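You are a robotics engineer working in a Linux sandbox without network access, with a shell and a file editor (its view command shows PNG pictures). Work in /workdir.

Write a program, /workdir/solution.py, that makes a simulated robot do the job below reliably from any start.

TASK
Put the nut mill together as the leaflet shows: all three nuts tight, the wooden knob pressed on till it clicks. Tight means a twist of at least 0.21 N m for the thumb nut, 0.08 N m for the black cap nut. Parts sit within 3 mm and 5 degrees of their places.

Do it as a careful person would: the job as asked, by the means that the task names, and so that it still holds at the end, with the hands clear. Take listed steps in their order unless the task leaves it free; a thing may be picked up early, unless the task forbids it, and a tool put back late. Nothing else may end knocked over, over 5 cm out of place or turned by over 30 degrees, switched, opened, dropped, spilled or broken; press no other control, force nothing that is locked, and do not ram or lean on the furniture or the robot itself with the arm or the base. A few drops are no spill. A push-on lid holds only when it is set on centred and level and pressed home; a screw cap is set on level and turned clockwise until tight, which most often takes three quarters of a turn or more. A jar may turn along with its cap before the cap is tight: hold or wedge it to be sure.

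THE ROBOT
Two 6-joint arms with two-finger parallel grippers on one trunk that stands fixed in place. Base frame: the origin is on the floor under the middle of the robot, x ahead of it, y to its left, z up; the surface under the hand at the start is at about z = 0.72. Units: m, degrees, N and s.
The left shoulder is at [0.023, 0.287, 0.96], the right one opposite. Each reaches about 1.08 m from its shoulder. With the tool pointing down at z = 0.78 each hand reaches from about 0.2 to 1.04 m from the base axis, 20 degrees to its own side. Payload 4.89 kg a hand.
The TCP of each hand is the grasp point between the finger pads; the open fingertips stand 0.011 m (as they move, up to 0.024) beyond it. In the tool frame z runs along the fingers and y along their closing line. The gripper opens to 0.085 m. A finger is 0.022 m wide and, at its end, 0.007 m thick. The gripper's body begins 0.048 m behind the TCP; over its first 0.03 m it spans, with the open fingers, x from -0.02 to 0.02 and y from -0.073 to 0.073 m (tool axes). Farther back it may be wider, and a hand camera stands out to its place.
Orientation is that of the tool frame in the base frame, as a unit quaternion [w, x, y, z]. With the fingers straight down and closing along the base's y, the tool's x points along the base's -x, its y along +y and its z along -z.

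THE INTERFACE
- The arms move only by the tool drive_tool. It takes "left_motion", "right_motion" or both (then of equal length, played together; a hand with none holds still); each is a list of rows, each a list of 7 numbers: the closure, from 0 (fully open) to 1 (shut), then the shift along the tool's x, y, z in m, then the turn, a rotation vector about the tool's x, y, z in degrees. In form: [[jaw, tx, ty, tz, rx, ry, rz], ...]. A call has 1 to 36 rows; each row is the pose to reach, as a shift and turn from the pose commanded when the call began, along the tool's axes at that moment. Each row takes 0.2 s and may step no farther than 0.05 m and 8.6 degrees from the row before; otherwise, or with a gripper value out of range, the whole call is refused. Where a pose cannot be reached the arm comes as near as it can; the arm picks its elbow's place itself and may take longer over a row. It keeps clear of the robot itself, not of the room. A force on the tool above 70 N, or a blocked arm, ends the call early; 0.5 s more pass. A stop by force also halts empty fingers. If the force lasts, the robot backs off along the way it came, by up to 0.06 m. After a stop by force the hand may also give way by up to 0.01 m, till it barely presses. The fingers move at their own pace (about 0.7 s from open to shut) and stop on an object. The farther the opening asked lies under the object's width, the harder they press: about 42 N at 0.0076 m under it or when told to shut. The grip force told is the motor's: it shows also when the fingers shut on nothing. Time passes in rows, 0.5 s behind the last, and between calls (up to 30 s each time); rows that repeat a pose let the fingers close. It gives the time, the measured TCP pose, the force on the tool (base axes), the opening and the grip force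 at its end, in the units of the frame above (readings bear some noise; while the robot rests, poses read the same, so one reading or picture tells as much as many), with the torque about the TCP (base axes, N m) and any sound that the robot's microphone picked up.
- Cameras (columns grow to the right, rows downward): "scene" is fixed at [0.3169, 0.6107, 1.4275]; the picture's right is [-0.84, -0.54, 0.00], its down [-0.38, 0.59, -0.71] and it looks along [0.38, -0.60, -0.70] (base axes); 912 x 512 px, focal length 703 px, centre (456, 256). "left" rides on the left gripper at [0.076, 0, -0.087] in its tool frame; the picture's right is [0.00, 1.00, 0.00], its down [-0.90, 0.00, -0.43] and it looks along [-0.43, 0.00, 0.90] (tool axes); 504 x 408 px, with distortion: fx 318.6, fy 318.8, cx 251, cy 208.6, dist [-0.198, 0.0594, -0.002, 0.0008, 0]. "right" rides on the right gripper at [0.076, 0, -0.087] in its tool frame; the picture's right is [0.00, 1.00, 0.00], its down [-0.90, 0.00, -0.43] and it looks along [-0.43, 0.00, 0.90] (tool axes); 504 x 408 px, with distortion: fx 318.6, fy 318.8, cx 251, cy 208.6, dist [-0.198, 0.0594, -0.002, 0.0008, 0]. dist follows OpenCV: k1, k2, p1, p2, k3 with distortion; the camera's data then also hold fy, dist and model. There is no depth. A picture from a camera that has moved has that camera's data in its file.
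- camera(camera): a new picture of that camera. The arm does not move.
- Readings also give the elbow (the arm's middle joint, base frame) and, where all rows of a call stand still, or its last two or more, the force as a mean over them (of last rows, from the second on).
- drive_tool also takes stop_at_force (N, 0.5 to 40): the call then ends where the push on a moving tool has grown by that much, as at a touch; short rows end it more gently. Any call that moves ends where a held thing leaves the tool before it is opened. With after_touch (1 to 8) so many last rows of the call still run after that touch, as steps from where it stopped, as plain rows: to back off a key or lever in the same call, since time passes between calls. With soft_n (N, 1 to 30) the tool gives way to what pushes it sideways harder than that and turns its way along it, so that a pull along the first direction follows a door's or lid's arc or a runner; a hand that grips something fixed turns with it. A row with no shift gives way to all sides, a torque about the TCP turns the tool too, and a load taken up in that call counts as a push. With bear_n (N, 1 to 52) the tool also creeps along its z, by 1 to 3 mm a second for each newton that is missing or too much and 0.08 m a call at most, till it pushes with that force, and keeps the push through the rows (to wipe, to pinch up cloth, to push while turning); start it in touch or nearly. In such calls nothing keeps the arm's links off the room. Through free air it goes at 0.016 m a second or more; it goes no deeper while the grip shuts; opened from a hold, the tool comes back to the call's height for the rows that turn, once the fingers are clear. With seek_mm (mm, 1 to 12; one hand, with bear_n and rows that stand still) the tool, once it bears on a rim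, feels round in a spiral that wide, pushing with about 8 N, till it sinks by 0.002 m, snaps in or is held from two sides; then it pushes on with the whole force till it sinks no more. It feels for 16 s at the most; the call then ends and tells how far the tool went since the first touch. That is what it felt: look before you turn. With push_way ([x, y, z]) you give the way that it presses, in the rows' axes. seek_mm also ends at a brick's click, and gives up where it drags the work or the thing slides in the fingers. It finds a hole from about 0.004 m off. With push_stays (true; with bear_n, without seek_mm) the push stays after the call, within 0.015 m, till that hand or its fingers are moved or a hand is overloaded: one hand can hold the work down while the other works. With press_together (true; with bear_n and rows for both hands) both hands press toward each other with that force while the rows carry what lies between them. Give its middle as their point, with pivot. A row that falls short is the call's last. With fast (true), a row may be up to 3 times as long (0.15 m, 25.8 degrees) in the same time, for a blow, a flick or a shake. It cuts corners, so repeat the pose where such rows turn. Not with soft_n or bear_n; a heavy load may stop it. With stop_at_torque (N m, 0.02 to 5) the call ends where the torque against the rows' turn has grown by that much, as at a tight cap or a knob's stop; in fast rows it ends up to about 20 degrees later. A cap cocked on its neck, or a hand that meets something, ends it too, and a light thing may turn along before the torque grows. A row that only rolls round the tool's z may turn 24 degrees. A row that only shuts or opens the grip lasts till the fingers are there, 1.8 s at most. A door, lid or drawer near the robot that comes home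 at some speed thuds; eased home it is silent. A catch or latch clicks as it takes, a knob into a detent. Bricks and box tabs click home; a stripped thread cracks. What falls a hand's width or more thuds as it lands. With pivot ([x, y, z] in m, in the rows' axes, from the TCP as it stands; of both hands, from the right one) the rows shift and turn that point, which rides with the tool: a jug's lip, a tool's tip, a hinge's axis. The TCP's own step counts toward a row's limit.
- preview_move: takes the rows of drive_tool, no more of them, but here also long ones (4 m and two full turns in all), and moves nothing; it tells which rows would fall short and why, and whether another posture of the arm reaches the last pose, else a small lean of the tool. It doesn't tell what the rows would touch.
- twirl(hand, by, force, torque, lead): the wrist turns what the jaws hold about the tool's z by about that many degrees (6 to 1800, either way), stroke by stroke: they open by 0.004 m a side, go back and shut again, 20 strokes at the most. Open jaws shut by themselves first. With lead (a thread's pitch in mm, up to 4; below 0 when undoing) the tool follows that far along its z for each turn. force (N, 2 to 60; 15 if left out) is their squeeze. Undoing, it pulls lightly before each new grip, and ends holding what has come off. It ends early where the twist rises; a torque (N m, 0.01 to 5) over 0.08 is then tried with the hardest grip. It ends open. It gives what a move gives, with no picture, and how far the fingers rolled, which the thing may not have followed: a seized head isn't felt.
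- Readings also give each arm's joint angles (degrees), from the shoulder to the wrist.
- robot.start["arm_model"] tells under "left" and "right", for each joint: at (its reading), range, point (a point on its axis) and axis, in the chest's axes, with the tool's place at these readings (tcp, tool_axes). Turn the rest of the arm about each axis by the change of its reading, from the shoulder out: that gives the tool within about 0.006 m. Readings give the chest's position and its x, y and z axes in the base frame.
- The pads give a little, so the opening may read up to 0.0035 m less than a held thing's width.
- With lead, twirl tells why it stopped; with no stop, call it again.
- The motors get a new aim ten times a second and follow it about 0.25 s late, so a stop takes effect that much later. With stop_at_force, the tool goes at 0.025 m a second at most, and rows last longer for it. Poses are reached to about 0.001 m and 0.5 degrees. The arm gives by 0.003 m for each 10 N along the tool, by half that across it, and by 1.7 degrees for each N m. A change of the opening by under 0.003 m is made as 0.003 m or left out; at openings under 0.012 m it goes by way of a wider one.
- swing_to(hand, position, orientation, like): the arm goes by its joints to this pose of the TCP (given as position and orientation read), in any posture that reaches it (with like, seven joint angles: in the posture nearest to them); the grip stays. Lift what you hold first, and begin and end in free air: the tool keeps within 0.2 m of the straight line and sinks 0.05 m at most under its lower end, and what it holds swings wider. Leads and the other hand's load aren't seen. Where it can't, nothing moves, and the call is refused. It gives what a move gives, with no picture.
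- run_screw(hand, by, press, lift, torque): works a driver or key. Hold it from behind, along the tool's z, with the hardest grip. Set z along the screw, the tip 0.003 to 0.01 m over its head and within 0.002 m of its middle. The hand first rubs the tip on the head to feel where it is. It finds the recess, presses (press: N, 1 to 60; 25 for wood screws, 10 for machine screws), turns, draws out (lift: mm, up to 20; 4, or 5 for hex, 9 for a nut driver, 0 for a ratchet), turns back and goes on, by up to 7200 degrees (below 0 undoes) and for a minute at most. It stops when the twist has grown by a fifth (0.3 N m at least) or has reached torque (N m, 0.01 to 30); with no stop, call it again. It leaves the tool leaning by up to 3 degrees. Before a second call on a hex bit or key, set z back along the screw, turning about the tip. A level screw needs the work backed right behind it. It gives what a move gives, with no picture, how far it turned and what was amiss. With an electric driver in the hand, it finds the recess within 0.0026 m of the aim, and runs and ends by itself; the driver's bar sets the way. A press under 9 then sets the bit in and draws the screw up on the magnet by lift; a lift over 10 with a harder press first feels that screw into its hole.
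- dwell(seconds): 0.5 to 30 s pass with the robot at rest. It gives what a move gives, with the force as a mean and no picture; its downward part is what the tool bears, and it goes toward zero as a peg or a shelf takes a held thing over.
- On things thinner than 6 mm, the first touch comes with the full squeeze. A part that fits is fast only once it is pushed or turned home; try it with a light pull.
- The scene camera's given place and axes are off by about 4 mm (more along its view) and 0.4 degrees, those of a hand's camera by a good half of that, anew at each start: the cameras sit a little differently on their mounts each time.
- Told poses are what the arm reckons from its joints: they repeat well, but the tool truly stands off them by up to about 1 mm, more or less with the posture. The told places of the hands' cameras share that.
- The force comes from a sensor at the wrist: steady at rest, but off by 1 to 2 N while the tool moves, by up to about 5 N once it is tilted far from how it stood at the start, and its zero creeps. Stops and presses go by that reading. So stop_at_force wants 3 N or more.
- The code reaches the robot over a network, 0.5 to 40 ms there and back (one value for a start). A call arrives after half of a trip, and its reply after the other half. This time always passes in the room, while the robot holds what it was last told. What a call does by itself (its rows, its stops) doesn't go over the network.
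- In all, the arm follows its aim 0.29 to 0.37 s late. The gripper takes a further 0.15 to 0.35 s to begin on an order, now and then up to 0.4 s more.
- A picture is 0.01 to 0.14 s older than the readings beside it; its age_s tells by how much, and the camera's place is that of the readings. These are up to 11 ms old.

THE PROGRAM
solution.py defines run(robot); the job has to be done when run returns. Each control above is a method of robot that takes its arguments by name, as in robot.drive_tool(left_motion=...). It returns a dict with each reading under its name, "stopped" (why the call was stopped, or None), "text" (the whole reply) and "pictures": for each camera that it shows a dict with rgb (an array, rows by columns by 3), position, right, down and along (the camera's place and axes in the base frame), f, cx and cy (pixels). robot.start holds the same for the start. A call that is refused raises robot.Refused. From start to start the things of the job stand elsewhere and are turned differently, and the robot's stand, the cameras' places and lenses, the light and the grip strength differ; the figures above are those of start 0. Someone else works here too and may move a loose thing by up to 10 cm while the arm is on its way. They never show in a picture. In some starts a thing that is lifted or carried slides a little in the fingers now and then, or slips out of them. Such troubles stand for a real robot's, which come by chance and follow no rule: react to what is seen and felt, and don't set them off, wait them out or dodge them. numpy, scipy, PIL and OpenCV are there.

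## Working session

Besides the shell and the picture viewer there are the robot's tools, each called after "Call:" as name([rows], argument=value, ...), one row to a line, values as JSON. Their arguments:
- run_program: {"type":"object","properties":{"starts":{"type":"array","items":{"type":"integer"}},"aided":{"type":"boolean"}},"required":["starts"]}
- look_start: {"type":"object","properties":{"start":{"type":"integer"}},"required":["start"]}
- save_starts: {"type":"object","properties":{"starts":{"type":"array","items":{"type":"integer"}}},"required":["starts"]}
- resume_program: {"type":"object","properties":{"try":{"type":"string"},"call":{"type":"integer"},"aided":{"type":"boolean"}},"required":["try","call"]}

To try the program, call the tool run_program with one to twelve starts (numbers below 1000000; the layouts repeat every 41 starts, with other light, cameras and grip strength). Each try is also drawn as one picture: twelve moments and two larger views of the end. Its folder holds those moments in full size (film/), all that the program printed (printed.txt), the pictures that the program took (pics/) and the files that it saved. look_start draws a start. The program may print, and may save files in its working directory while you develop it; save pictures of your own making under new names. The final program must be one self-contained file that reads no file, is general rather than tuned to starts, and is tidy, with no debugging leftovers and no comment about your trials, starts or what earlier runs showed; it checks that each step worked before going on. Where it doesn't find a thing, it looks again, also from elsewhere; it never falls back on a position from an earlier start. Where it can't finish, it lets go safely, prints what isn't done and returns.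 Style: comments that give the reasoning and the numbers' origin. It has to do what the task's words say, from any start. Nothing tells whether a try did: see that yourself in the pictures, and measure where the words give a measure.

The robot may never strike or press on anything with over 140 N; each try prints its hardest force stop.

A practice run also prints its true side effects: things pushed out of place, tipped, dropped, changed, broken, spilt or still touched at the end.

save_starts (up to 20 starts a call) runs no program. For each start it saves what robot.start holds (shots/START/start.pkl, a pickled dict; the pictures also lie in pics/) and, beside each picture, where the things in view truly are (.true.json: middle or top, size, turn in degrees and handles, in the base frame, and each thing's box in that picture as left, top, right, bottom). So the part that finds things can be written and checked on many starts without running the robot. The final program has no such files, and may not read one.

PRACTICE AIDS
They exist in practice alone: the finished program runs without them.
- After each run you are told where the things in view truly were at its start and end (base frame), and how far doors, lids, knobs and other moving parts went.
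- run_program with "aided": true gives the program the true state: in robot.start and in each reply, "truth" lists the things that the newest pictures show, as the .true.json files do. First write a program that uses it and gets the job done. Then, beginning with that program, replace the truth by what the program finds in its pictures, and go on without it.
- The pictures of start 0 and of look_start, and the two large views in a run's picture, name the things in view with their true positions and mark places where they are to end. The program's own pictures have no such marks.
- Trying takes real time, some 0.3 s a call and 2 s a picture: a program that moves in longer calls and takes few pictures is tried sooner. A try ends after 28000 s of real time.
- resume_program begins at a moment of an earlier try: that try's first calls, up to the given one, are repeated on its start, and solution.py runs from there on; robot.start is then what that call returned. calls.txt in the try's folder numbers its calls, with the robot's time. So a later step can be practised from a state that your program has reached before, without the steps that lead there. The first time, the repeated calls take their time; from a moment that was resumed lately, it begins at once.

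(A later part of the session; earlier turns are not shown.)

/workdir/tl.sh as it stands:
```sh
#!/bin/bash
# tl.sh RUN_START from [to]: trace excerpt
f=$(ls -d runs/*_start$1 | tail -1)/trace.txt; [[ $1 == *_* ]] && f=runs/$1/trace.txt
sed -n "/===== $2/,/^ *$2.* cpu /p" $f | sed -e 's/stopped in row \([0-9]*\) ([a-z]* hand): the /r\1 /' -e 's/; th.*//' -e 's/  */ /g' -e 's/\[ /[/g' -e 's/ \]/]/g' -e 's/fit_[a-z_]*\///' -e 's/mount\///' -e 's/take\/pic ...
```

```bash
cd /workdir && ./tl.sh 264 "first thumb nut" 210 | head -120
```

```text
===== first thumb nut
 581.5 r [-479.3 -297. 281.8] off [-0.4 0.9 1.1] 0.3d F [0.6 -0.2 -0.3] Mz 0.01 gap 44.0 locate/look_closely/close_views/look_at/park/go 
 585.2 l [-45.9 233.1 89.4] off [0. 1.1 -1.3] 0.4d F [-0.5 0.4 -0.5] Mz 0.01 gap 23.9 locate/look_closely/close_views/look_at 
 586.8 l [-46. 233.2 89.4] off [-0.2 0.6 -0.6] 0.1d F [-0.1 -0.4 0.1] Mz 0.01 gap 85.3 locate/look_closely/close_views/look_at/set_jaws 
 590.4 l [8. 258.3 66.5] off [-0. -0.1 -0.1] 0.4d F [0.5 0.7 2.5] Mz 0.02 gap 85.3 locate/look_closely/close_views/look_at 
 settle thumb nut [74, 75] score 0.57 [-41.4 234.3 15.1] ERR [0.1 1. 0.] tilt 0/0
 settle thumb nut [74, 75] score 0.57 [-41.4 234.4 15.1] ERR [0.1 1. 0.] tilt 0/0
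 PLAN thumb nut right cost 1.6/0.9 width 30 lean 15 -> 15 grip [-4.6 0. 26.8]
 595.0 l [-313. 586.4 280.1] off [0. -0.2 -0.2] 0.2d F [0.3 0.5 -0.3] Mz 0.00 gap 85.3 pick/go/park/go 
 599.6 r [-48.1 214.5 91.7] off [0.5 -1. -0.7] 0.2d F [1.2 0.5 0.9] Mz 0.06 gap 40.7 pick/go 
 fit thumb nut pick [76] score 0.63 moved [-0.4 -0.4 -0.] 0.0d ERR [-0.3 0.6 0.] tilt 0/0
 602.8 r [-42.7 229.3 34.8] off [0.9 -0.3 0.4] 0.2d F [0.9 0.5 1.4] Mz 0.05 gap 40.7 pick/close_in 
 604.2 r [-42.7 229.3 35.1] off [0.9 -0.3 0.7] 0.3d F [1. 0.9 2.4] Mz 0.04 gap 30.0 pick/set_jaws 
 load thumb nut 77 score 0.57 moved [0.2 -0.4 -0.] ERR [-0.9 0.4 -1.] tilt 0/0
 609.8 r [61.2 -4.3 220.5] off [0.1 -0.1 0.1] 0.2d F [1.6 0.9 0.7] Mz 0.06 gap 30.0 insert/carry/go 
 reload thumb nut 78 score 0.48/0.50 moved [0. 0. -0.1] 0.0d ERR [-0.2 0.7 -0.5] tilt 0/0
 fit mill body refit_mill [78] score 0.46 moved [-0.6 -0.4 0.] 0.0d ERR [-0.6 -0.1 -0.8] tilt 0/0
 613.4 r [61.5 -3.7 188.6] off [0.2 0.6 2.3] 0.2d F [-0.2 -0.7 5.3] Mz 0.07 gap 30.0 insert/slide 
 615.5 r [61.5 -3.7 188.6] off [0.2 0.6 2.3] 0.2d F [1.6 0.1 1.5] Mz 0.06 gap 42.0 let_go/set_jaws 
 617.1 r [53.3 -18. 244.3] off [-0.1 -0.5 -1.1] 0.1d F [0.5 0.3 0.6] Mz 0.03 gap 42.0 let_go/back_off 
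 fit mill body refit_mill [79] score 0.44 moved [0.1 -0.1 -0.] 0.0d ERR [-0.5 -0.2 -0.8] tilt 0/0
 best thumb nut shown [79] score 0.57 moved [-0.2 -0.1 0.6] 0.7d ERR [-0.9 0.3 -0.1] tilt 1/0
 618.9 r [49.3 -15.8 239.9] off [0.3 0.7 -0.7] 0.2d F [1. 1.1 1.1] Mz 0.03 gap 37.9 tighten/go 
 fit mill body refit_mill [80] score 0.46 moved [0.3 -0.2 -0.1] 0.2d ERR [-0.2 -0.4 -0.8] tilt 0/0
 622.2 r [59. -4.2 182.7] off [-0.2 0.4 0.1] 0.2d F [0.9 0.9 1.] Mz 0.03 gap 37.9 tighten/close_in 
 623.4 r [59. -4.2 182.8] off [-0.2 0.4 0.2] 0.3d F [0.3 1.1 1.5] Mz -0.03 gap 28.8 tighten/grip/set_jaws 
 625.8 r [56.7 -1. 182.5] off [-1.3 -6.1 0.2] 65.2d F [0.2 1.4 1.] Mz 0.02 gap 28.8 tighten/stroke/turn_to STOP r6 torque grew by the amount asked
 626.6 r [56.6 -0.8 182.5] off [-0.4 0.4 -0.] 0.3d F [-2.1 0.8 1.3] Mz 0.08 gap 28.8 tighten/stroke/turn_to 
 627.5 r [57. -0.3 182.6] off [-0. 0.6 0.1] 0.0d F [-2.9 1.4 1.2] Mz 0.05 gap 28.8 tighten/stroke/turn_to 
 628.4 r [57. -0. 182.6] off [-0. 0.6 0.1] 0.1d F [0. 3.4 2.3] Mz 0.07 gap 28.8 tighten/stroke/turn_to 
 629.2 r [56.9 0.4 182.6] off [-0.1 0.7 0.1] 0.2d F [-0.2 4.7 1.] Mz 0.06 gap 28.4 tighten/stroke/turn_to 
 630.1 r [56.8 0.6 182.6] off [-0.2 0.6 0.1] 0.4d F [-2.8 4.4 0.9] Mz 0.06 gap 28.4 tighten/stroke/turn_to 
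 630.9 r [56.9 1. 182.7] off [-0.1 0.7 0.2] 0.1d F [-2.9 4. 0.8] Mz 0.10 gap 28.4 tighten/stroke/turn_to 
 631.8 r [56.8 1.3 182.7] off [-0.2 0.6 0.3] 0.2d F [-2. 5.2 1.8] Mz 0.10 gap 28.4 tighten/stroke/turn_to 
 632.6 r [56.7 1.8 182.8] off [-0.4 0.7 0.4] 0.2d F [-0.2 7.3 1.5] Mz 0.09 gap 28.4 tighten/stroke/turn_to 
 633.5 r [56.8 2.2 182.8] off [-0.4 0.8 0.4] 0.3d F [-1.7 5.8 2.8] Mz 0.09 gap 28.4 tighten/stroke/turn_to 
 634.6 r [57. 2.4 182.7] off [-0.2 0.8 0.3] 0.1d F [-1.2 8.4 2.2] Mz 0.09 gap 28.4 tighten/stroke/turn_to 
 635.5 r [57.1 2.7 182.7] off [-0.2 0.8 0.3] 0.1d F [-2.1 8.8 1.4] Mz 0.09 gap 28.4 tighten/stroke/turn_to 
 636.3 r [57.3 3.2 182.8] off [-0.2 0.9 0.4] 0.3d F [-2.3 8.1 1.1] Mz 0.12 gap 28.4 tighten/stroke/turn_to 
 637.2 r [57.3 3.5 182.8] off [-0.3 0.9 0.4] 0.3d F [-4.5 9.1 2.1] Mz 0.09 gap 28.4 tighten/stroke/turn_to 
 638.0 r [57.4 3.7 182.6] off [-0.3 0.8 0.2] 0.2d F [-2. 12. 3.8] Mz 0.14 gap 28.4 tighten/stroke/turn_to 
 638.9 r [57.5 4. 182.5] off [-0.3 0.8 0.1] 0.2d F [-2.6 11.9 3.1] Mz 0.13 gap 28.4 tighten/stroke/turn_to 
 639.8 r [57.8 4.1 182.6] off [-0.3 0.7 0.2] 0.2d F [-4.7 12.7 2.6] Mz 0.09 gap 28.4 tighten/stroke/turn_to 
 640.6 r [58.7 2.8 182.5] off [0.8 -0.7 0.2] 0.3d F [-0.5 10.3 2.8] Mz 0.12 gap 28.4 tighten/stroke/turn_to 
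 641.5 r [59. 3.1 182.5] off [0.9 -0.7 0.2] 0.3d F [-1. 10.2 3.6] Mz 0.09 gap 28.4 tighten/stroke/turn_to 
 642.3 r [59.1 3.5 182.4] off [0.7 -0.6 0.1] 0.3d F [1.4 9.8 2.1] Mz 0.11 gap 28.4 tighten/stroke/turn_to 
 643.2 r [59.3 3.6 182.4] off [0.7 -0.6 0.1] 0.4d F [2.9 9.5 3.6] Mz 0.14 gap 28.4 tighten/stroke/turn_to 
 644.0 r [59.6 3.9 182.4] off [0.8 -0.6 0.1] 0.3d F [4.1 6.8 3.2] Mz 0.11 gap 28.4 tighten/stroke/turn_to 
 644.9 r [59.6 3.8 182.6] off [0.7 -0.9 0.3] 0.2d F [3.6 6.3 3.] Mz 0.13 gap 28.4 tighten/stroke/turn_to 
 646.6 r [59.7 4. 182.6] off [0.3 -0.2 0.2] 0.1d F [0.4 -0.4 1.4] Mz 0.04 gap 37.7 tighten/stroke/release/set_jaws 
 STROKE to 100 of 100 twist 0.053
 649.8 r [58.1 -8.2 180.5] off [-0.3 -3.6 -2.1] 0.6d F [0.6 0.6 0.7] Mz 0.02 gap 37.7 tighten/turn_to 
 651.3 r [58.1 -8.2 180.7] off [-0.1 -1.8 -0.9] 0.6d F [0.6 1.1 1.] Mz 0.02 gap 29.3 tighten/grip/set_jaws 
 653.1 r [56.3 -4.9 181.1] off [-1. -10. -1.2] 77.4d F [0.5 -0.9 1.5] Mz 0.01 gap 28.8 tighten/stroke/turn_to STOP r4 torque grew by the amount asked
 654.0 r [56.2 -4.4 181.] off [-0.8 -2.1 -1.6] 0.5d F [-4.6 -5.8 0.7] Mz 0.05 gap 28.8 tighten/stroke/turn_to 
 654.8 r [56.1 -4.2 180.8] off [-0.8 -2.2 -1.7] 0.3d F [-7.2 -7.9 -0.6] Mz 0.03 gap 28.8 tighten/stroke/turn_to 
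 655.7 r [56.5 -3.5 181.1] off [-0.3 -1.7 -1.4] 0.5d F [-8.2 -9.6 -1.6] Mz 0.02 gap 28.8 tighten/stroke/turn_to 
 656.5 r [56.4 -3.1 181.] off [-0.4 -1.6 -1.5] 0.1d F [-5.7 -10.1 -3.] Mz 0.01 gap 28.8 tighten/stroke/turn_to 
 657.5 r [57.5 -1.4 180.8] off [0.6 -0.1 -1.7] 0.3d F [-3.2 -8.6 -4.6] Mz -0.01 gap 28.8 tighten/stroke/turn_to 
 659.7 r [60.1 6.8 180.8] off [0.6 2.2 -1.5] 0.4d F [2.9 -2.7 -6.4] Mz 0.05 gap 28.8 tighten/stroke/turn_to 
 661.2 r [60.2 6.7 180.8] off [0.7 2.1 -1.5] 0.4d F [0.1 -0.5 0.6] Mz 0.04 gap 37.7 tighten/stroke/release/set_jaws 
 STROKE to 100 of 100 twist 0.002
 664.5 r [60.4 -1.9 186.6] off [0.8 3. 4.] 0.8d F [1.7 1.2 1.2] Mz 0.03 gap 37.7 tighten/turn_to 
 665.7 r [61.7 -3.7 187.4] off [1.6 -1.6 0.8] 0.3d F [6.1 -2.2 1.] Mz 0.01 gap 29.5 tighten/grip/set_jaws 
 668.5 r [59.2 2.6 186.5] off [0.5 -2.1 4.2] 30.3d F [1. -1.4 0.9] Mz -0.01 gap 28.8 tighten/stroke/turn_to STOP r10 torque grew by the amount asked
 669.3 r [59.3 2.9 186.5] off [1.8 0.8 4.1] 0.8d F [8.7 1.3 6.4] Mz 0.10 gap 28.8 tighten/stroke/turn_to 
 670.2 r [59.4 3.1 186.4] off [1.8 0.7 4.] 0.6d F [9. 2.9 9.7] Mz 0.12 gap 28.8 tighten/stroke/turn_to 
 671.0 r [59.3 3.7 186.5] off [1.5 1. 4.1] 0.6d F [13.3 3.9 12.6] Mz 0.14 gap 28.8 tighten/stroke/turn_to 
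 672.0 r [59.5 4. 186.4] off [1.5 1. 4.] 0.7d F [13.4 5.4 14.5] Mz 0.14 gap 28.8 tighten/stroke/turn_to 
 672.9 r [59.4 4.2 186.5] off [1.3 0.9 4.2] 0.7d F [18.5 7.1 16.9] Mz 0.16 gap 28.8 tighten/stroke/turn_to 
 673.8 r [59.5 4.7 185.6] off [1.1 1.1 3.3] 0.4d F [20.8 8.3 19.6] Mz 0.14 gap 28.8 tighten/stroke/turn_to 
 674.9 r [60.6 6. 185.5] off [1.2 1.5 3.2] 0.4d F [22.4 9.8 21.3] Mz 0.20 gap 28.4 tighten/stroke/turn_to 
 677.0 r [60.6 6.1 185.5] off [1.2 1.6 3.2] 0.4d F [0.5 -0.3 0.6] Mz 0.03 gap 37.9 tighten/stroke/release/set_jaws 
 STROKE to 100 of 100 twist 0.014
 680.2 r [51.7 -0.5 176.] off [-8. 2.8 -6.6] 2.8d F [-5.4 13. 11.8] Mz -0.94 gap 43.5 tighten/turn_to 
 681.7 r [51.9 -0.4 176.1] off [0.2 0.1 0.1] 0.3d F [-3.8 15.5 10.3] Mz -0.95 gap 43.3 tighten/grip/set_jaws 
TROUBLE the thumb nut has come off tighten
 683.7 r [52.2 -0.7 176.3] off [0.4 -0.3 0.2] 1.3d F [0.9 0.6 1.7] Mz 0.04 gap 51.7 recover/set_jaws {'right hand out of reach, approached as far as the ': "row 1 (row 1: the arm can't take that pose from this 
 685.4 r [43.6 -20. 227.2] off [1.5 -6.6 -7.2] 0.0d F [1.2 0.7 1.] Mz 0.03 gap 51.7 recover/back_off 
 687.1 r [-46.2 -56.3 288.5] off [0.5 -0.5 0.6] 0.2d F [0.3 0.4 0.2] Mz 0.01 gap 51.7 check_mill/look_at 
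 688.5 r [-46. -56.2 288.3] off [0.3 -0.1 0.1] 0.1d F [0.2 0.3 0.1] Mz 0.01 gap 85.3 check_mill/look_at/set_jaws 
 fit mill body refit_mill [81] score 0.12 moved [0.4 -1.3 -0.] 0.4d ERR [1.2 7.3 -0.8] tilt 0/0
TROUBLE the mill body isn't where it was check_mill/refit_mill
 691.9 r [-122.7 12. 342.5] off [-0.3 0.6 0.2] 0.2d F [0.6 -0.2 -0.6] Mz 0.01 gap 85.3 check_mill/find_mill/look_at 
 found mill body score 0.25 [834.7 -77.6 804.6] yaw 16 ERR [-0.3 0.4 -0.4] tilt 0/0
 701.1 r [-477.7 -298.4 279.7] off [0.1 0.3 -1.] 0.1d F [0.6 0.4 0.8] Mz 0.02 gap 85.3 check_mill/find_mill/look_at/park/go 
 705.0 l [-97.5 136.5 348.1] off [-0.2 -0.3 -0.3] 0.2d F [0.2 0.8 0.3] Mz 0.02 gap 85.3 check_mill/find_mill/look_at 
 found mill body score 0.29 [835.3 -77.5 803.4] yaw 16 ERR [0.3 0.5 -1.6] tilt 0/0
 713.8 l [-314.2 586.1 279.1] off [0.2 -0.2 -1.3] 0.2d F [0.8 1.3 -0.1] Mz 0.01 gap 85.3 check_mill/find_mill/look_at/park/go 
 716.5 r [-212.6 -145.4 342.2] off [-0.1 -0.5 -0.2] 0.1d F [0. -1. 0.] Mz 0.00 gap 85.3 check_mill/find_mill/look_at 
 found mill body score 0.45 [834.3 -78.7 805.6] yaw 16 ERR [-0.7 -0.7 0.6] tilt 0/0
 720.5 r [-13.2 -100.4 240.6] off [0.1 0.2 -0.2] 0.3d F [0.3 0.7 0.4] Mz 0.04 gap 85.3 check_mill/find_mill/mill_views/look_at 
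 726.1 r [-24.8 94.5 244.3] off [-0.2 0.2 1.] 0.5d F [0.4 -0.2 -0.2] Mz 0.03 gap 85.3 check_mill/find_mill/mill_views/look_at 
 fit mill body find_mill [85, 86] score 0.33 moved [0.2 1.1 -1.3] 0.1d ERR [-0.5 0.4 -0.7] tilt 0/0
 729.1 r [50.3 -13.4 235.2] off [-0.7 -0.6 0.5] 0.2d F [0.2 0.3 1.] Mz 0.01 gap 85.3 locate/look_closely/close_views/look_at 
 733.2 r [59.9 -48.4 215.6] off [-0.4 0.3 -0.3] 0.3d F [0.7 1.2 2.1] Mz 0.09 gap 85.3 locate/look_closely/close_views/look_at 
 settle thumb nut [87, 88] score 0.58 [63.7 -0.2 167.4] ERR [0.9 0.6 -0.6] tilt 0/0
 settle thumb nut [87, 88] score 0.58 [63.7 -0.2 167.4] ERR [0.9 0.6 -0.6] tilt 0/0
 741.3 r [51.7 -20.4 238.5] off [0.2 -0.4 -0.4] 0.2d F [1.3 0.3 1.3] Mz 0.05 gap 38.4 tighten/go 
 742.6 r [51. -17.8 240.8] off [-0. -0. 0.2] 0.2d F [1.2 -0.1 0.9] Mz 0.04 gap 38.4 tighten/go 
 fit mill body refit_mill [89] score 0.46 moved [-0.1 -0.3 0.] 0.1d ERR [-0.6 0.1 -0.6] tilt 0/0
 745.8 r [60.1 -5.4 182.1] off [0.1 -0.2 -0.6] 0.2d F [0.4 0.3 2.] Mz 0.03 gap 38.4 tighten/close_in 
 747.3 r [59.8 -4.4 181.9] off [-0.5 0.7 -0.8] 0.5d F [-2. 0.2 1.6] Mz 0.06 gap 29.5 tighten/grip/set_jaws 
 752.3 r [60. 4.3 181.8] off [0.6 0.2 -0.5] 2.1d F [0.6 -0.4 1.2] Mz -0.01 gap 28.8 tighten/stroke/turn_to STOP r13 torque grew by the amount asked
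 753.1 r [60.2 4.3 181.8] off [0.7 0.3 -0.5] 0.1d F [3.1 3.1 1.1] Mz 0.04 gap 28.8 tighten/stroke/turn_to 
 754.4 r [59.3 4.1 182.6] off [-0.5 -0.4 0.5] 0.0d F [0. 0.3 0.9] Mz 0.01 gap 37.7 tighten/stroke/release/set_jaws 
 STROKE to 100 of 100 twist 0.007
 757.6 r [59.7 -5.3 182.7] off [-0.4 -0.2 0.] 0.2d F [0.7 0.3 1.] Mz 0.04 gap 37.7 tighten/turn_to 
 758.9 r [59.5 -4.8 182.8] off [-0.5 0.3 0.1] 0.2d F [-0.7 1.3 2.] Mz 0.08 gap 29.3 tighten/grip/set_jaws 
 762.9 r [58.8 5.4 182.7] off [-0.9 1. 0.4] 0.3d F [-4.1 2.8 0.8] Mz 0.07 gap 28.8 tighten/stroke/turn_to 
 764.6 r [58.8 5.5 182.7] off [-0.9 1.1 0.4] 0.4d F [0.6 -0.7 0.8] Mz 0.04 gap 37.9 tighten/stroke/release/set_jaws 
 STROKE to 100 of 100 twist 0.027
 767.9 r [60.2 -5.5 182.5] off [0.2 -0.2 -0.2] 0.4d F [1.4 1.5 1.1] Mz 0.03 gap 37.9 tighten/turn_to 
 769.1 r [59.6 -4.8 182.6] off [-0.7 0.4 0.] 0.4d F [-5.3 1.1 1.6] Mz 0.07 gap 29.5 tighten/grip/set_jaws 
 773.2 r [59. 5.3 182.1] off [-0.7 0.9 -0.2] 0.4d F [-4.8 2. 1.4] Mz 0.07 gap 29.5 tighten/stroke/turn_to 
 774.9 r [59. 5.3 182.1] off [-0.7 0.9 -0.2] 0.4d F [0.1 -0.6 1.5] Mz 0.05 gap 38.4 tighten/stroke/release/set_jaws 
 STROKE to 100 of 100 twist 0.024
 778.1 r [60.9 -6.9 182.6] off [1.2 -1.4 -0.1] 0.5d F [0.5 0.7 1.1] Mz 0.02 gap 38.4 tighten/turn_to 
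 779.6 r [59.3 -4.9 182.2] off [-1.5 0.8 -0.4] 0.4d F [-5.6 1.2 1.8] Mz 0.10 gap 30.0 tighten/grip/set_jaws 
 782.8 r [58.5 5.9 182.4] off [-1.3 1.4 0.1] 0.3d F [-6.4 2.6 0.9] Mz 0.05 gap 30.0 tighten/stroke/turn_to 
```

```bash
cd /workdir && ./tl.sh 264 "first thumb nut" 230 | sed -n '120,400p' | grep -v "stroke/turn_to $" | cut -c1-230 | head -110
```

```text
 784.5 r [58.4 5.9 182.4] off [-1.4 1.4 0.1] 0.3d F [0.1 -0.5 0.9] Mz 0.05 gap 37.9 tighten/stroke/release/set_jaws 
 STROKE to 100 of 100 twist 0.008
 787.8 r [61.5 -7.3 182.8] off [1.9 -1.6 0.1] 0.2d F [0.4 0.6 1.4] Mz 0.02 gap 37.9 tighten/turn_to 
 789.2 r [59.5 -5.1 182.8] off [-1.6 0.7 0.1] 0.5d F [-6. 0.9 2.2] Mz 0.13 gap 29.5 tighten/grip/set_jaws 
 794.4 r [59.7 4.6 182.6] off [0.2 0.5 0.3] 0.3d F [-0.4 -0.6 1.] Mz 0.06 gap 37.9 tighten/stroke/release/set_jaws 
 STROKE to 100 of 100 twist -0.001
 797.6 r [61.5 -7.3 183.2] off [1.9 -1.6 0.5] 0.4d F [0.8 0.3 1.6] Mz 0.05 gap 37.7 tighten/turn_to 
 798.9 r [59.7 -4.7 182.8] off [-1.5 1.2 -0.1] 0.4d F [-6.2 3.6 2.] Mz 0.11 gap 28.4 tighten/grip/set_jaws 
 805.0 r [59.2 5.1 182.8] off [-0.4 0.8 0.5] 0.1d F [-0.2 -0.5 0.6] Mz 0.05 gap 37.7 tighten/stroke/release/set_jaws 
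 STROKE to 100 of 100 twist 0.014
 808.2 r [61.5 -7.3 182.6] off [1.9 -1.6 -0.1] 0.6d F [0.4 1.1 1.4] Mz 0.01 gap 37.7 tighten/turn_to 
 809.7 r [60. -4.3 182.8] off [-1.3 1.7 0.2] 0.2d F [-7.2 3.6 1.9] Mz 0.08 gap 28.4 tighten/grip/set_jaws 
 815.2 r [59.3 5. 182.8] off [-0.3 0.7 0.5] 0.1d F [0.1 -0.8 0.6] Mz 0.07 gap 37.7 tighten/stroke/release/set_jaws 
 STROKE to 100 of 100 twist 0.007
 818.5 r [61.3 -7.4 182.6] off [1.8 -1.8 -0.1] 0.2d F [1.2 0.1 1.1] Mz 0.03 gap 37.7 tighten/turn_to 
 819.8 r [59.8 -4.9 182.8] off [-1.3 1.1 0.2] 0.4d F [-6.6 3.2 3.5] Mz 0.09 gap 28.4 tighten/grip/set_jaws 
 825.1 r [58.8 5.4 182.5] off [-0.9 1. 0.2] 0.2d F [0.6 -0.8 1.3] Mz 0.07 gap 37.7 tighten/stroke/release/set_jaws 
 STROKE to 100 of 100 twist 0.045
 828.4 r [61.8 -7.7 182.3] off [2.3 -1.9 -0.4] 0.5d F [0.5 0.3 1.5] Mz 0.03 gap 37.9 tighten/turn_to 
 829.6 r [60. -4.4 182.4] off [-1.5 1.7 -0.1] 0.2d F [-7.2 4.3 2.5] Mz 0.09 gap 28.4 tighten/grip/set_jaws 
 834.5 r [59.4 5. 182.5] off [-0.2 0.7 0.2] 0.2d F [0.2 -0.7 1.3] Mz 0.04 gap 37.7 tighten/stroke/release/set_jaws 
 STROKE to 100 of 100 twist 0.031
 837.9 r [61.1 -8. 182.3] off [1.7 -2.4 -0.4] 0.3d F [1.8 0.1 1.2] Mz 0.09 gap 37.7 tighten/turn_to 
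 839.2 r [59.5 -5.1 182.5] off [-1.5 1.1 0.] 0.3d F [-4. 2.2 2.2] Mz 0.16 gap 28.4 tighten/grip/set_jaws 
 844.1 r [58.7 5.7 182.6] off [-1.1 1.2 0.3] 0.5d F [0.5 -0.3 0.7] Mz 0.02 gap 37.7 tighten/stroke/release/set_jaws 
 STROKE to 100 of 100 twist 0.033
 847.3 r [61.1 -7.4 182.5] off [1.6 -1.8 -0.2] 0.4d F [1.1 0.6 1.5] Mz 0.05 gap 37.7 tighten/turn_to 
 848.8 r [59.7 -4.7 182.9] off [-1.3 1.3 0.3] 0.2d F [-5.1 3.7 2.] Mz 0.10 gap 28.4 tighten/grip/set_jaws 
 852.0 r [57.1 -0.6 182.6] off [-0.9 -5.3 0.3] 55.3d F [0. -0.1 1.6] Mz 0.01 gap 28.4 tighten/stroke/turn_to STOP r7 torque grew by the amount asked
 859.9 r [59.2 4.8 182.7] off [-0.4 0.5 0.4] 0.2d F [0.3 0. 0.8] Mz 0.02 gap 37.7 tighten/stroke/release/set_jaws 
 STROKE to 100 of 100 twist 0.033
 863.1 r [61.2 -6.7 181.9] off [1.5 -1.1 -0.8] 0.4d F [1.2 0.2 0.5] Mz 0.04 gap 37.7 tighten/turn_to 
 864.6 r [59.9 -4.2 181.6] off [-1.2 1.4 -0.7] 0.2d F [-5.7 4.1 1.9] Mz 0.05 gap 28.4 tighten/grip/set_jaws 
 868.1 r [57.7 1.5 181.8] off [-0.9 -3.1 -0.5] 36.0d F [1.2 0.8 1.] Mz 0.00 gap 28.4 tighten/stroke/turn_to STOP r9 torque grew by the amount asked
 879.4 r [59.7 3.7 181.1] off [0.4 -0.4 -1.2] 0.6d F [0.5 -0.3 0.7] Mz 0.03 gap 37.7 tighten/stroke/release/set_jaws 
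 STROKE to 100 of 100 twist 0.058
 882.7 r [59.5 -7.4 185.6] off [-0. -2.3 2.9] 0.4d F [0.9 0.9 0.5] Mz 0.04 gap 37.7 tighten/turn_to 
 883.9 r [59. -7.2 185.7] off [-0.5 -1.1 1.6] 0.1d F [-1.3 1.9 0.8] Mz 0.06 gap 29.3 tighten/grip/set_jaws 
 891.2 r [59.2 4.5 185.6] off [-0.3 0.2 3.3] 0.1d F [0.2 -0.1 0.6] Mz 0.03 gap 37.9 tighten/stroke/release/set_jaws 
 STROKE to 100 of 100 twist 0.034
 894.5 r [60.3 -5.7 181.4] off [0.3 -0.4 -1.3] 0.3d F [1.2 1.3 1.7] Mz 0.05 gap 37.9 tighten/turn_to 
 895.8 r [60.2 -5.7 181.4] off [0. -0.2 -0.6] 0.3d F [0.1 1.5 2.2] Mz 0.07 gap 29.5 tighten/grip/set_jaws 
 899.1 r [57.7 1. 181.4] off [-0.8 -3.6 -0.9] 32.3d F [-1.2 -0.2 0.8] Mz 0.03 gap 29.5 tighten/stroke/turn_to STOP r10 torque grew by the amount asked
 908.4 r [59.7 3.8 181.7] off [0.4 -0.3 -0.6] 0.2d F [-0.2 -0.5 0.3] Mz 0.06 gap 37.7 tighten/stroke/release/set_jaws 
 STROKE to 100 of 100 twist 0.045
 911.6 r [59.8 -4.5 185.4] off [-0.5 0.6 2.7] 0.4d F [0.7 -0.1 1.2] Mz 0.04 gap 37.9 tighten/turn_to 
 913.1 r [60.2 -5.1 185.4] off [0.3 -0.2 1.4] 0.3d F [3.6 -0.3 1.5] Mz 0.04 gap 29.5 tighten/grip/set_jaws 
 916.9 r [58.5 1.9 185.4] off [-0.2 -2.5 3.1] 21.8d F [1. -1.3 2.2] Mz -0.01 gap 29.5 tighten/stroke/turn_to STOP r11 torque grew by the amount asked
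 923.6 r [59.4 4.1 184.] off [-0. -0.1 1.7] 0.1d F [0.2 -0.6 0.7] Mz 0.04 gap 37.9 tighten/stroke/release/set_jaws 
 STROKE to 100 of 100 twist 0.013
 926.9 r [59.1 -3.6 177.3] off [-1.4 1.3 -5.4] 0.5d F [0.3 3.1 5.2] Mz -0.04 gap 37.9 tighten/turn_to 
 928.1 r [59.8 -6.5 178.5] off [1.5 -2.6 1.2] 0.4d F [3.1 -0.9 5.9] Mz 0.02 gap 28.8 tighten/grip/set_jaws 
 930.5 r [57.2 -0. 179.] off [-1. -4.7 -3.3] 42.5d F [0.5 -0.5 0.2] Mz -0.01 gap 28.8 tighten/stroke/turn_to STOP r9 torque grew by the amount asked
 939.2 r [60.3 4.5 179.2] off [0.8 0.5 -3.1] 0.7d F [0.4 -0.9 0.9] Mz 0.06 gap 37.7 tighten/stroke/release/set_jaws 
 STROKE to 100 of 100 twist 0.031
 942.4 r [60.4 -5.5 192.9] off [0.4 -0.2 10.2] 1.1d F [0.6 0.2 1.8] Mz 0.04 gap 37.7 tighten/turn_to 
 943.9 r [60.6 -5. 195.] off [0. 0.5 2.1] 0.2d F [1.7 -0.5 5.1] Mz 0.08 gap 0.0 tighten/grip/set_jaws 
TROUBLE the thumb nut has come off tighten
 945.3 r [50.3 -17.8 250.7] off [-0. 0.2 -1.] 0.2d F [0.7 0.4 0.6] Mz 0.02 gap 0.0 recover/back_off 
 947.2 r [-51.6 -50.9 287.6] off [-0.1 0.4 -0.3] 0.2d F [1.6 1.3 0.6] Mz 0.03 gap 0.0 check_mill/look_at 
 949.5 r [-51.5 -50.8 287.7] off [-0.1 0.3 -0.1] 0.0d F [1.1 1.3 0.5] Mz 0.02 gap 85.3 check_mill/look_at/set_jaws 
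 fit mill body refit_mill [90] score 0.45 moved [2. -0.1 -0.] 0.4d ERR [0.4 0. -0.7] tilt 0/0
 952.2 r [45.3 33.5 227.6] off [-0.4 0.1 -0.2] 0.3d F [0.3 -0.9 1.1] Mz 0.08 gap 85.3 locate/look_closely/close_views/look_at 
 956.4 r [35. -19.5 229.9] off [0.2 0.3 0.9] 0.3d F [0.7 0. 2.2] Mz 0.06 gap 85.3 locate/look_closely/close_views/look_at 
 settle thumb nut [91, 92] score 0.57 [63.1 1. 160.7] ERR [-0. 0.6 -1.3] tilt 0/0
 settle thumb nut [91, 92] score 0.57 [63.1 1. 160.7] ERR [-0.1 0.6 -1.3] tilt 0/0
 PLAN thumb nut right cost 1.9/1.3 width 30 lean 15 -> 15 grip [-1.2 0. 28.3]
 961.1 r [52.1 10.4 238.8] off [-0.1 -0. -0.7] 0.4d F [0.9 -0.8 1.2] Mz 0.03 gap 42.4 pick/go 
 fit thumb nut pick [93] score 0.59 moved [-0.1 -0.6 0.] 0.0d ERR [-0.2 0. -1.3] tilt 0/0
 964.3 r [63.6 -0.8 181.7] off [-0. -0.5 0.1] 0.3d F [0.4 -0.2 1.4] Mz 0.04 gap 42.4 pick/close_in 
 966.4 r [64. -0.1 181.8] off [0.2 0.3 0.2] 0.2d F [0.6 1.1 1.5] Mz 0.01 gap 28.8 pick/set_jaws 
 load thumb nut 94 score 0.46 moved [-0.8 0.2 -0.2] ERR [-1. 0.2 -1.3] tilt 0/0
 967.8 r [65. -2. 221.3] off [0.4 -0.9 -0.2] 0.2d F [0.7 -0.3 0.9] Mz 0.03 gap 0.0 insert/carry/go STOP r4 held thing left the tool
TROUBLE the right hand didn't get through: r4 held thing left the tool
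 969.3 r [64.7 -1.6 221.8] off [-0.4 0.3 0.5] 0.2d F [0.8 0.6 1.2] Mz 0.00 gap 42.4 recover/let_go/set_jaws 
 970.7 r [53.5 9.5 279.8] off [-0.3 0.3 0.3] 0.1d F [0.5 -0.2 0.5] Mz 0.01 gap 42.4 recover/let_go/back_off 
 972.6 r [10.3 -73.6 287.8] off [-0.1 0.2 0.5] 0.3d F [1. 1.4 0.6] Mz 0.01 gap 42.4 check_mill/look_at 
 974.7 r [10.3 -73.7 287.5] off [-0. 0. -0.] 0.1d F [0.8 0.9 0.7] Mz 0.02 gap 85.3 check_mill/look_at/set_jaws 
 fit mill body refit_mill [95] score 0.42 moved [3. 0.1 -0.] 0.1d ERR [0.4 0.1 -0.7] tilt 0/0
 976.5 r [36.7 -7.3 233.3] off [-0.1 -0.4 -0.3] 0.3d F [0.5 0.1 2.1] Mz 0.04 gap 85.3 locate/look_closely/close_views/look_at 
 980.7 r [43.6 45.9 217.4] off [-0.5 -0.7 -0.1] 0.3d F [-1.1 -0.9 1.4] Mz 0.20 gap 85.3 locate/look_closely/close_views/look_at 
 settle thumb nut [96, 97] score 0.57 [63. 1. 160.9] ERR [-0. 0.6 -1.2] tilt 0/0
 settle thumb nut [96, 97] score 0.57 [63. 1. 160.9] ERR [-0.1 0.7 -1.2] tilt 0/0
 PLAN thumb nut right cost 2.0/1.3 width 30 lean 15 -> 15 grip [1.2 0. 28.3]
 988.0 r [50.5 7.7 239.4] off [0.1 -0.2 -0.3] 0.3d F [-0.2 0.3 0.1] Mz 0.01 gap 42.0 pick/go 
 fit thumb nut pick [98] score 0.49 moved [1.2 0. 0.] 0.0d ERR [1.2 0.7 -1.2] tilt 0/0
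 991.4 r [65.2 0.5 181.1] off [-0.1 0.3 -0.6] 0.3d F [1.1 0. 1.3] Mz 0.03 gap 42.0 pick/close_in 
 993.3 r [65.1 -0.2 180.9] off [-0. -0.4 -0.8] 0.1d F [0.5 -3. 1.4] Mz 0.04 gap 30.0 pick/set_jaws 
 load thumb nut 99 score 0.41 moved [-0.4 0. 0.1] ERR [1.5 0.7 -1.2] tilt 0/0
 995.0 r [64.3 -0.1 220.7] off [0.6 0.9 0.2] 0.1d F [1.7 0.6 1.4] Mz -0.01 gap 0.0 insert/carry/go STOP r4 held thing left the tool
TROUBLE the right hand didn't get through: r4 held thing left the tool
 996.4 r [64.1 -0.1 220.9] off [-0.2 -0. 0.2] 0.0d F [1. 0.2 1.3] Mz 0.01 gap 41.6 recover/let_go/set_jaws 
 997.9 r [50.8 7.1 278.7] off [0.3 -0.5 -0.] 0.0d F [1.4 -0.3 0.8] Mz 0.02 gap 41.6 recover/let_go/back_off 
 999.8 r [-48.4 54.8 287.8] off [0.1 0.1 0.] 0.1d F [0.9 0. 0.4] Mz 0.00 gap 41.6 check_mill/look_at 
1001.9 r [-48.3 54.7 287.7] off [0.1 -0.1 -0.1] 0.1d F [0.6 -0.3 0.7] Mz 0.00 gap 85.3 check_mill/look_at/set_jaws 
 fit mill body refit_mill [100] score 0.43 moved [1.2 1. -0.1] 0.0d ERR [0.6 1.2 -0.7] tilt 0/0
1004.0 r [53. -8.4 236.5] off [-0.8 -0.5 -0.5] 0.2d F [0.6 0.2 0.3] Mz 0.02 gap 85.3 locate/look_closely/close_views/look_at 
1009.3 r [48.8 33. 229.4] off [-0.2 0.4 1.] 0.2d F [0.6 -0.2 0.5] Mz 0.02 gap 85.3 locate/look_closely/close_views/look_at 
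 settle thumb nut [101, 102] score 0.57 [62.5 0.2 162.8] ERR [-0.1 0.8 0.8] tilt 0/0
 settle thumb nut [101, 102] score 0.58 [62.6 0.2 162.8] ERR [-0.1 0.8 0.8] tilt 0/0
 PLAN thumb nut right cost 1.5/0.9 width 30 lean 15 -> 15 grip [4.6 0. 26.8]
1013.6 r [46.4 -11.5 240.1] off [0.1 0.2 -0.] 0.1d F [0.7 0.7 1.4] Mz 0.02 gap 41.6 pick/go 
 fit thumb nut pick [103] score 0.62 moved [0.5 -0.4 0.] 0.0d ERR [0.4 0.4 0.8] tilt 0/0
1016.8 r [59.1 -2.6 181.8] off [-0.2 0.4 -0.4] 0.2d F [0.7 0.6 1.5] Mz 0.04 gap 41.6 pick/close_in 
1018.2 r [58.9 -2.5 182.1] off [-0.4 0.4 -0.1] 0.1d F [-0.5 1.6 1.6] Mz 0.07 gap 29.3 pick/set_jaws 
 load thumb nut 104 score 0.43 moved [-0. -0.1 -0.] ERR [0.3 0.4 0.8] tilt 0/0
1020.0 r [59.1 -2.6 219.8] off [0.5 -0.7 0.1] 0.3d F [0.6 0.8 0.8] Mz 0.01 gap 0.0 insert/carry/go STOP r4 held thing left the tool
TROUBLE the right hand didn't get through: r4 held thing left the tool
1021.4 r [59. -2.6 220.] off [-0.1 0. 0.2] 0.0d F [0.4 0.9 1.2] Mz 0.00 gap 42.4 recover/let_go/set_jaws 
1023.1 r [45.3 -10.7 277.6] off [-0.1 -0.2 -0.2] 0.0d F [1.6 0.2 -0.1] Mz 0.05 gap 42.4 recover/let_go/back_off 
```

```bash
cd /workdir && cat src/40_arms.py src/50_room.py; ls runs/025_start264; grep -n "680.2\|681.7\|683.7" runs/025_start264/calls.txt | cut -c1-300; grep "683.7" runs/025_start264/trace.txt
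```

```text
# ---------------------------------------------------------------- the arms

DOWN = turn(Y, 180)  # fingers straight down, closing along the base's y

# Link lengths as they follow from the joint axes in robot.start["arm_model"]; the left arm mirrors the right.
SHOULDER = np.array([0.06, -0.42, 0.96])
UPPER_ARM, FOREARM, WRIST_ASIDE, WRIST_AHEAD, WRIST_TO_TCP = 0.425, 0.392, 0.134, 0.1, 0.242


def posture(side, poses):
    """For each tool pose: the degrees that the tightest joint has left (below 0: out of reach), and
    points along the forearm and the wrist."""
    mirror = np.array([1, -1 if side == "left" else 1, 1])
    poses = np.reshape(poses, (-1, 4, 4))
    tool_x, tool_z = poses[:, :3, 0] * mirror, poses[:, :3, 2] * mirror
    wrist = poses[:, :3, 3] * mirror - WRIST_TO_TCP * tool_z - SHOULDER
    pan = np.arctan2(wrist[:, 1], wrist[:, 0]) - np.arcsin(WRIST_ASIDE / np.maximum(np.hypot(*wrist.T[:2]), 0.2))
    out = np.c_[np.cos(pan), np.sin(pan), 0 * pan]
    aside = np.cross(Z, out)
    ahead = unit(np.cross(tool_z, aside))
    knuckle = wrist - WRIST_AHEAD * ahead
    end = knuckle - WRIST_ASIDE * aside
    cosine = (np.sum(end ** 2, 1) - UPPER_ARM ** 2 - FOREARM ** 2) / (2 * UPPER_ARM * FOREARM)
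    bend = np.arccos(np.clip(cosine, -1, 1))
    lift = np.arctan2(np.sum(end * out, 1), end[:, 2]) - np.arctan2(FOREARM * np.sin(bend), UPPER_ARM + FOREARM * np.cos(bend))
    pitch = np.degrees(lift + bend - np.arctan2(np.sum(ahead * out, 1), ahead[:, 2])) + 90
    yaw = np.degrees(np.arccos(np.clip(np.sum(tool_z * aside, 1), -1, 1)))
    roll = np.degrees(np.arctan2(np.sum(np.cross(-ahead, tool_x) * tool_z, 1), -np.sum(ahead * tool_x, 1)))
    # The arm is kept from its singular postures: a straight elbow, and a wrist that lines up with it.
    room = np.min([np.degrees(bend) - 8, 150 - np.degrees(bend), 65 - abs(yaw - 90), 168 - abs(roll),
                   125 - abs(wrap(pitch - 100))], axis=0)
    elbow = UPPER_ARM * (np.sin(lift)[:, None] * out + np.cos(lift)[:, None] * Z)
    links = [wrist, knuckle, (knuckle + end) / 2, end] + [end + share * (elbow - end) for share in (0.15, 0.3, 0.45, 0.6)]
    links = np.stack(links, 1) + SHOULDER
    # The other arm's shoulder sweeps 0.2 m round its axis, and a link is 0.06 m thick; 5 mm count as a degree.
    to_other = np.hypot(links[..., 0] - SHOULDER[0], links[..., 1] + SHOULDER[1]).min(1)
    return np.minimum(room, (to_other - 0.29) / (5 * MM)), links * mirror


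def glide(a, b, step, long_way=False):
    """Poses from a to b in steps that one row may take: lean and roll change evenly, the TCP goes straight."""
    leans = [swing(-Z, pose[:3, 2]) for pose in (a, b)]
    start, end = (heading(inverse(lean) @ pose @ DOWN) for lean, pose in zip(leans, (a, b)))
    roll = wrap(end - start)
    roll -= 360 * np.sign(roll) * long_way
    leans = np.array([unscrew(lean) for lean in leans])
    turned = abs(roll) + 1.1 * np.degrees(np.linalg.norm(leans[1] - leans[0]))
    count = max(1, int(np.ceil(max(np.linalg.norm(b[:3, 3] - a[:3, 3]) / step, turned / 7.5))))
    return [frame(a[:3, 3] + share * (b[:3, 3] - a[:3, 3])) @ screw(leans[0] + share * (leans[1] - leans[0]))
            @ turn(Z, start + share * roll) @ DOWN for share in np.arange(1, count + 1) / count]


class Trouble(Exception):
    """A step did not work out."""


class NoView(Trouble):
    """No hand gets to where it could see a place."""


class Arm:
    """One arm with its gripper and camera. `load` is the thing that it holds, at its pose in the tool's frame."""

    def __init__(self, robot, side):
        self.robot, self.side = robot, side
        self.readings = robot.start
        self.aim = self.pose       # the pose last commanded: rows count from it
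        self.opening = FULL_GAP    # the opening last asked for
        self.mount, self.gain = NOMINAL_MOUNT.copy(), np.ones(3)  # the camera's place and colour balance
        self.load = self.grip = self.taken = None  # what it holds, how, and the tool's pose when it took that
        self.sounds = ""

    def read(self, name):
        return np.array(self.readings[f"{self.side}_{name}"], float)

    @property
    def pose(self):
        return frame(self.read("position"), Rotation.from_quat(np.roll(self.read("orientation"), -1)).as_matrix())

    @property
    def gap(self):
        return float(self.read("finger_gap"))

    @property
    def force(self):
        return self.read("contact_force")

    def reaches(self, poses):
        return posture(self.side, poses)[0].min() > 0

    def take_reply(self, reply, trust):
        """Moves the estimate of the commanded pose toward the reading, by the share `trust`."""
        self.readings = reply
        self.sounds += str(reply.get("heard", ""))
        self.aim = self.aim @ screw(trust * unscrew(inverse(self.aim) @ self.pose))
        return reply["stopped"]

    def drive(self, poses, **options):
        """Runs through poses, one a row. Gives the reason if the move was stopped."""
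        poses, stopped = list(poses), None
        while poses and not stopped:
            rows = []
            # A rotation vector is unambiguous only up to half a turn.
            while poses and len(rows) < 36 and (not rows or apart(self.aim, poses[0])[1] < 170):
                last = poses.pop(0)
                step = unscrew(inverse(self.aim) @ last)
                rows.append([1 - self.opening / FULL_GAP, *step[:3], *np.degrees(step[3:])])
            try:
                reply = self.robot.drive_tool(**{f"{self.side}_motion": np.round(rows, 6).tolist()}, **options)
            except self.robot.Refused as reason:
                raise Trouble(f"a move was refused: {reason}") from reason
            self.aim = last
            stopped = reply["stopped"] or next((key for key in reply if "out of reach" in key), None)
            # A move that stops or feels its own way leaves the command where the tool is. In free air
            # the reading mends what error is left from that; in touch it would only add the arm's give.
            felt = stopped or "bear_n" in options
            self.take_reply(reply, 1.0 if felt else 0.0 if options else 0.5)
            if not options and apart(self.aim, self.pose)[0] > 2.5 * MM:  # more than the arm ever lags
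                self.aim = self.pose
        return stopped

    def move(self, pose, step=0.04, **options):
        return self.drive(glide(self.aim, pose, step), **options)

    def set_jaws(self, opening):
        self.opening = float(np.clip(opening, 0, FULL_GAP))
        self.drive([self.aim])

    def press(self, way, force, rows, **options):
        """Pushes along a direction of the base frame with this force."""
        self.drive([self.aim] * rows, bear_n=force, push_way=(way @ self.aim[:3, :3]).round(4).tolist(), **options)

    def twist(self, point):
        """The torque on the tool about the vertical through a point."""
        return (self.read("moment") + np.cross(self.pose[:3, 3] - point, self.force))[2]

    def look(self):
        return View(self.robot.camera(camera=self.side)["pictures"][self.side], self.pose, self.mount, self.gain, self.gap)


# ---------------------------------------------------------------- keeping clear of things

@functools.cache
def hand_balls(gap_mm):
    """The gripper with its camera as balls (x, y, z, radius) in the tool's frame; the pads are bare points."""
    finger = finger_shape(gap_mm)
    rims = finger.edges[finger.sharp(finger.edges), :3]
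    from_tip = fingertip(gap_mm * MM) - finger.skin[:, 2], fingertip(gap_mm * MM) - rims[:, 2]
    pads = np.vstack([rims[from_tip[1] < 30 * MM], thinned(finger.skin[from_tip[0] < 30 * MM], 7 * MM)])
    links = thinned(finger.skin[from_tip[0] >= 30 * MM], 12 * MM)
    side = np.vstack([np.c_[pads, np.zeros(len(pads))], np.c_[links, np.full(len(links), 3 * MM)]])
    body = [(0, 0, z, 45) for z in range(-130, -300, -25)] + [(81, 0, -99, 31), (53, 0, -112, 24), (-43, 0, -102, 28)]
    return np.vstack([side, side * (1, -1, 1, 1), np.array(body) * MM])


def placed(poses, balls):
    """Balls at one pose, or at each of many."""
    centres = balls[:, :3] @ np.swapaxes(poses[..., :3, :3], -1, -2) + poses[..., None, :3, 3]
    return np.concatenate([centres, np.broadcast_to(balls[:, 3:], centres.shape[:-1] + (1,))], -1)


def skin_balls(thing):
    return np.c_[apply(thing.pose, thing.shape.sparse_skin), np.zeros(len(thing.shape.sparse_skin))]


def arm_balls(side, poses, gap, load=None, stride=1):
    """What the hand holds, the hand, the wrist and the forearm as balls in the base frame."""
    own = hand_balls(round(gap / MM))[::stride]
    links = posture(side, poses)[1].reshape(np.shape(poses)[:-2] + (-1, 3))
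    return np.concatenate([placed(poses, np.vstack([skin_balls(load), own]) if load else own),
                           np.concatenate([links, np.full(links.shape[:-1] + (1,), 0.062)], -1)], -2)


def clearance(balls, things, enough=0.02, table=TABLE_Z):
    """The least distance of each set of balls from the table and the things; more than `enough` isn't told apart."""
    flat = balls.reshape(-1, 4)
    gaps = np.minimum(enough, flat[:, 2] - flat[:, 3] - table)
    for thing in things:
        low, high = thing.shape.bounds
        corners = apply(thing.pose, list(itertools.product(*zip(low, high))))
        near = np.flatnonzero(flat[:, 2] - flat[:, 3] < corners[:, 2].max() + enough)
        for k in (0, 1):
            reach = flat[near, 3] + enough
            near = near[(flat[near, k] + reach > corners[:, k].min()) & (flat[near, k] - reach < corners[:, k].max())]
        if len(near):
            gaps[near] = np.minimum(gaps[near], thing.distance(flat[near, :3]) - flat[near, 3])
    return gaps.reshape(balls.shape[:-1]).min(-1)


def gap_between(balls, others):
    """Roughly how far two arms' balls stay apart; the many small ones are thinned out."""
    ours, theirs = (np.concatenate([b[..., :-18:12, :], b[..., -18:, :]], -2).reshape(-1, 4) for b in (balls, others))
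    return np.min(cdist(ours[:, :3], theirs[:, :3]) - ours[:, 3:] - theirs[:, 3])


TRAVEL_HEIGHT = TABLE_Z + 0.075  # over any loose part, even one that someone has moved


def route(side, start, goal, gap, load, things, other, leeway=0.0):
    """The rows of the lowest way (up, across, down) that is in reach and clear of everything, or None.

    other: the balls of the other arm. leeway: by how much the margins may be cut."""
    home = SHOULDER * (1, -1 if side == "left" else 1, 1)
    ends = np.array([start, goal])
    tight = clearance(arm_balls(side, ends, gap, load), things, 4.5 * MM)
    if tight[1] < -leeway:
        return None

    def raised(pose, height, inward):
        pull = unit((home - pose[:3, 3]) * (1, 1, 0)) * inward
        return shift(pull[0], pull[1], max(0, height - pose[2, 3])) @ pose

    def clear(rows):
        # 15 mm cover the corners that the lagging arm cuts; near its ends the way may be as tight as they are.
        poses = np.array(rows + [a @ screw(unscrew(inverse(a) @ b) / 2) for a, b in zip([start] + rows, rows)])
        away = np.array([np.linalg.norm(poses[:, :2, 3] - end[:2, 3], axis=1) + MM * turned_from(poses, end) for end in ends])
        room = np.minimum(15 * MM, np.min(tight[:, None] - 1.5 * MM + 0.5 * away, axis=0)) - leeway
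        balls = arm_balls(side, poses, gap, load)
        return (np.all(clearance(balls, things) >= room) and gap_between(balls, other) > 10 * MM
                and np.all(balls[away.min(0) > 0.04, :, 2] > TRAVEL_HEIGHT))

    step = 0.02 if load else 0.04  # a part is carried at half the speed of the empty hand
    for inward, height in itertools.product((0, 0.04, 0.1), np.arange(min(start[2, 3], goal[2, 3]), 1.12, 0.025)):
        corners = [raised(start, height, inward), raised(goal, height, inward)]
        for long_way in (False, True):
            up, across, down = glide(start, corners[0], step), glide(*corners, step, long_way), glide(corners[1], goal, step)
            if posture(side, up + across + down)[0].min() > 0:
                if clear(up + across + down):
                    # A corner is held for one more row, so that the arm catches up before it turns off.
                    return up + up[-1:] * (len(up) > 1) + across + across[-1:] * (len(down) > 1) + down
                break
    return None


def turned_from(poses, pose):
    """The angles (degrees) between many orientations and one."""
    return np.degrees(np.arccos(np.clip((np.einsum("...ij,ij->...", poses[..., :3, :3], pose[:3, :3]) - 1) / 2, -1, 1)))


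def between(a, b, step):
    """Poses from a to b, at most `step` apart."""
    change = unscrew(inverse(a) @ b)
    count = max(1, int(np.ceil(max(np.linalg.norm(change[:3]) / step, np.degrees(np.linalg.norm(change[3:])) / 5))))
    return [a @ screw(change * share) for share in np.arange(1, count + 1) / count]


def leaning(tools):
    """How far (degrees) tool poses lean from pointing straight down."""
    return np.degrees(np.arccos(np.clip(-tools[..., 2, 2], -1, 1)))


def camera_axes(azimuth, slant, roll):
    """The axes of a camera that stands off the vertical by `slant`, toward `azimuth`, and looks back at the origin."""
    return turn(Z, azimuth) @ turn(Y, slant) @ turn(Z, roll - azimuth) @ frame(axes=np.array([Y, X, -Z]).T)


VIEW_AXES = np.array([camera_axes(azimuth, slant, roll) for slant in (0, 14, 27, 40)
                      for azimuth in range(0, 360, 30 if slant else 360) for roll in range(0, 360, 20)])


def viewpoints(arm, target, distance):
    """All tool poses in reach from which the camera looks at the target, with the camera's pose for each."""
    cameras = VIEW_AXES.copy()
    cameras[:, :3, 3] = target - distance * cameras[:, :3, 2]
    tools = cameras @ inverse(arm.mount)
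    usable = (posture(arm.side, tools)[0] > 8) & (leaning(tools) < 55)
    return tools[usable], cameras[usable]
calls.txt
film
film.png
pics
printed.txt
solution.py
trace.txt
views.pkl
views1.pkl
views2.pkl
278:278 680.2 s drive_tool
279:279 681.7 s drive_tool
280:280 683.7 s drive_tool
 683.7 r [ 52.2  -0.7 176.3] off [ 0.4 -0.3  0.2] 1.3d F [0.9 0.6 1.7] Mz 0.04 gap 51.7 recover/set_jaws  {'right hand out of reach, approached as far as the ': "row 1 (row 1: the arm can't take that pose from this posture; short by 0.0 m and 3.0 degrees)"}
```

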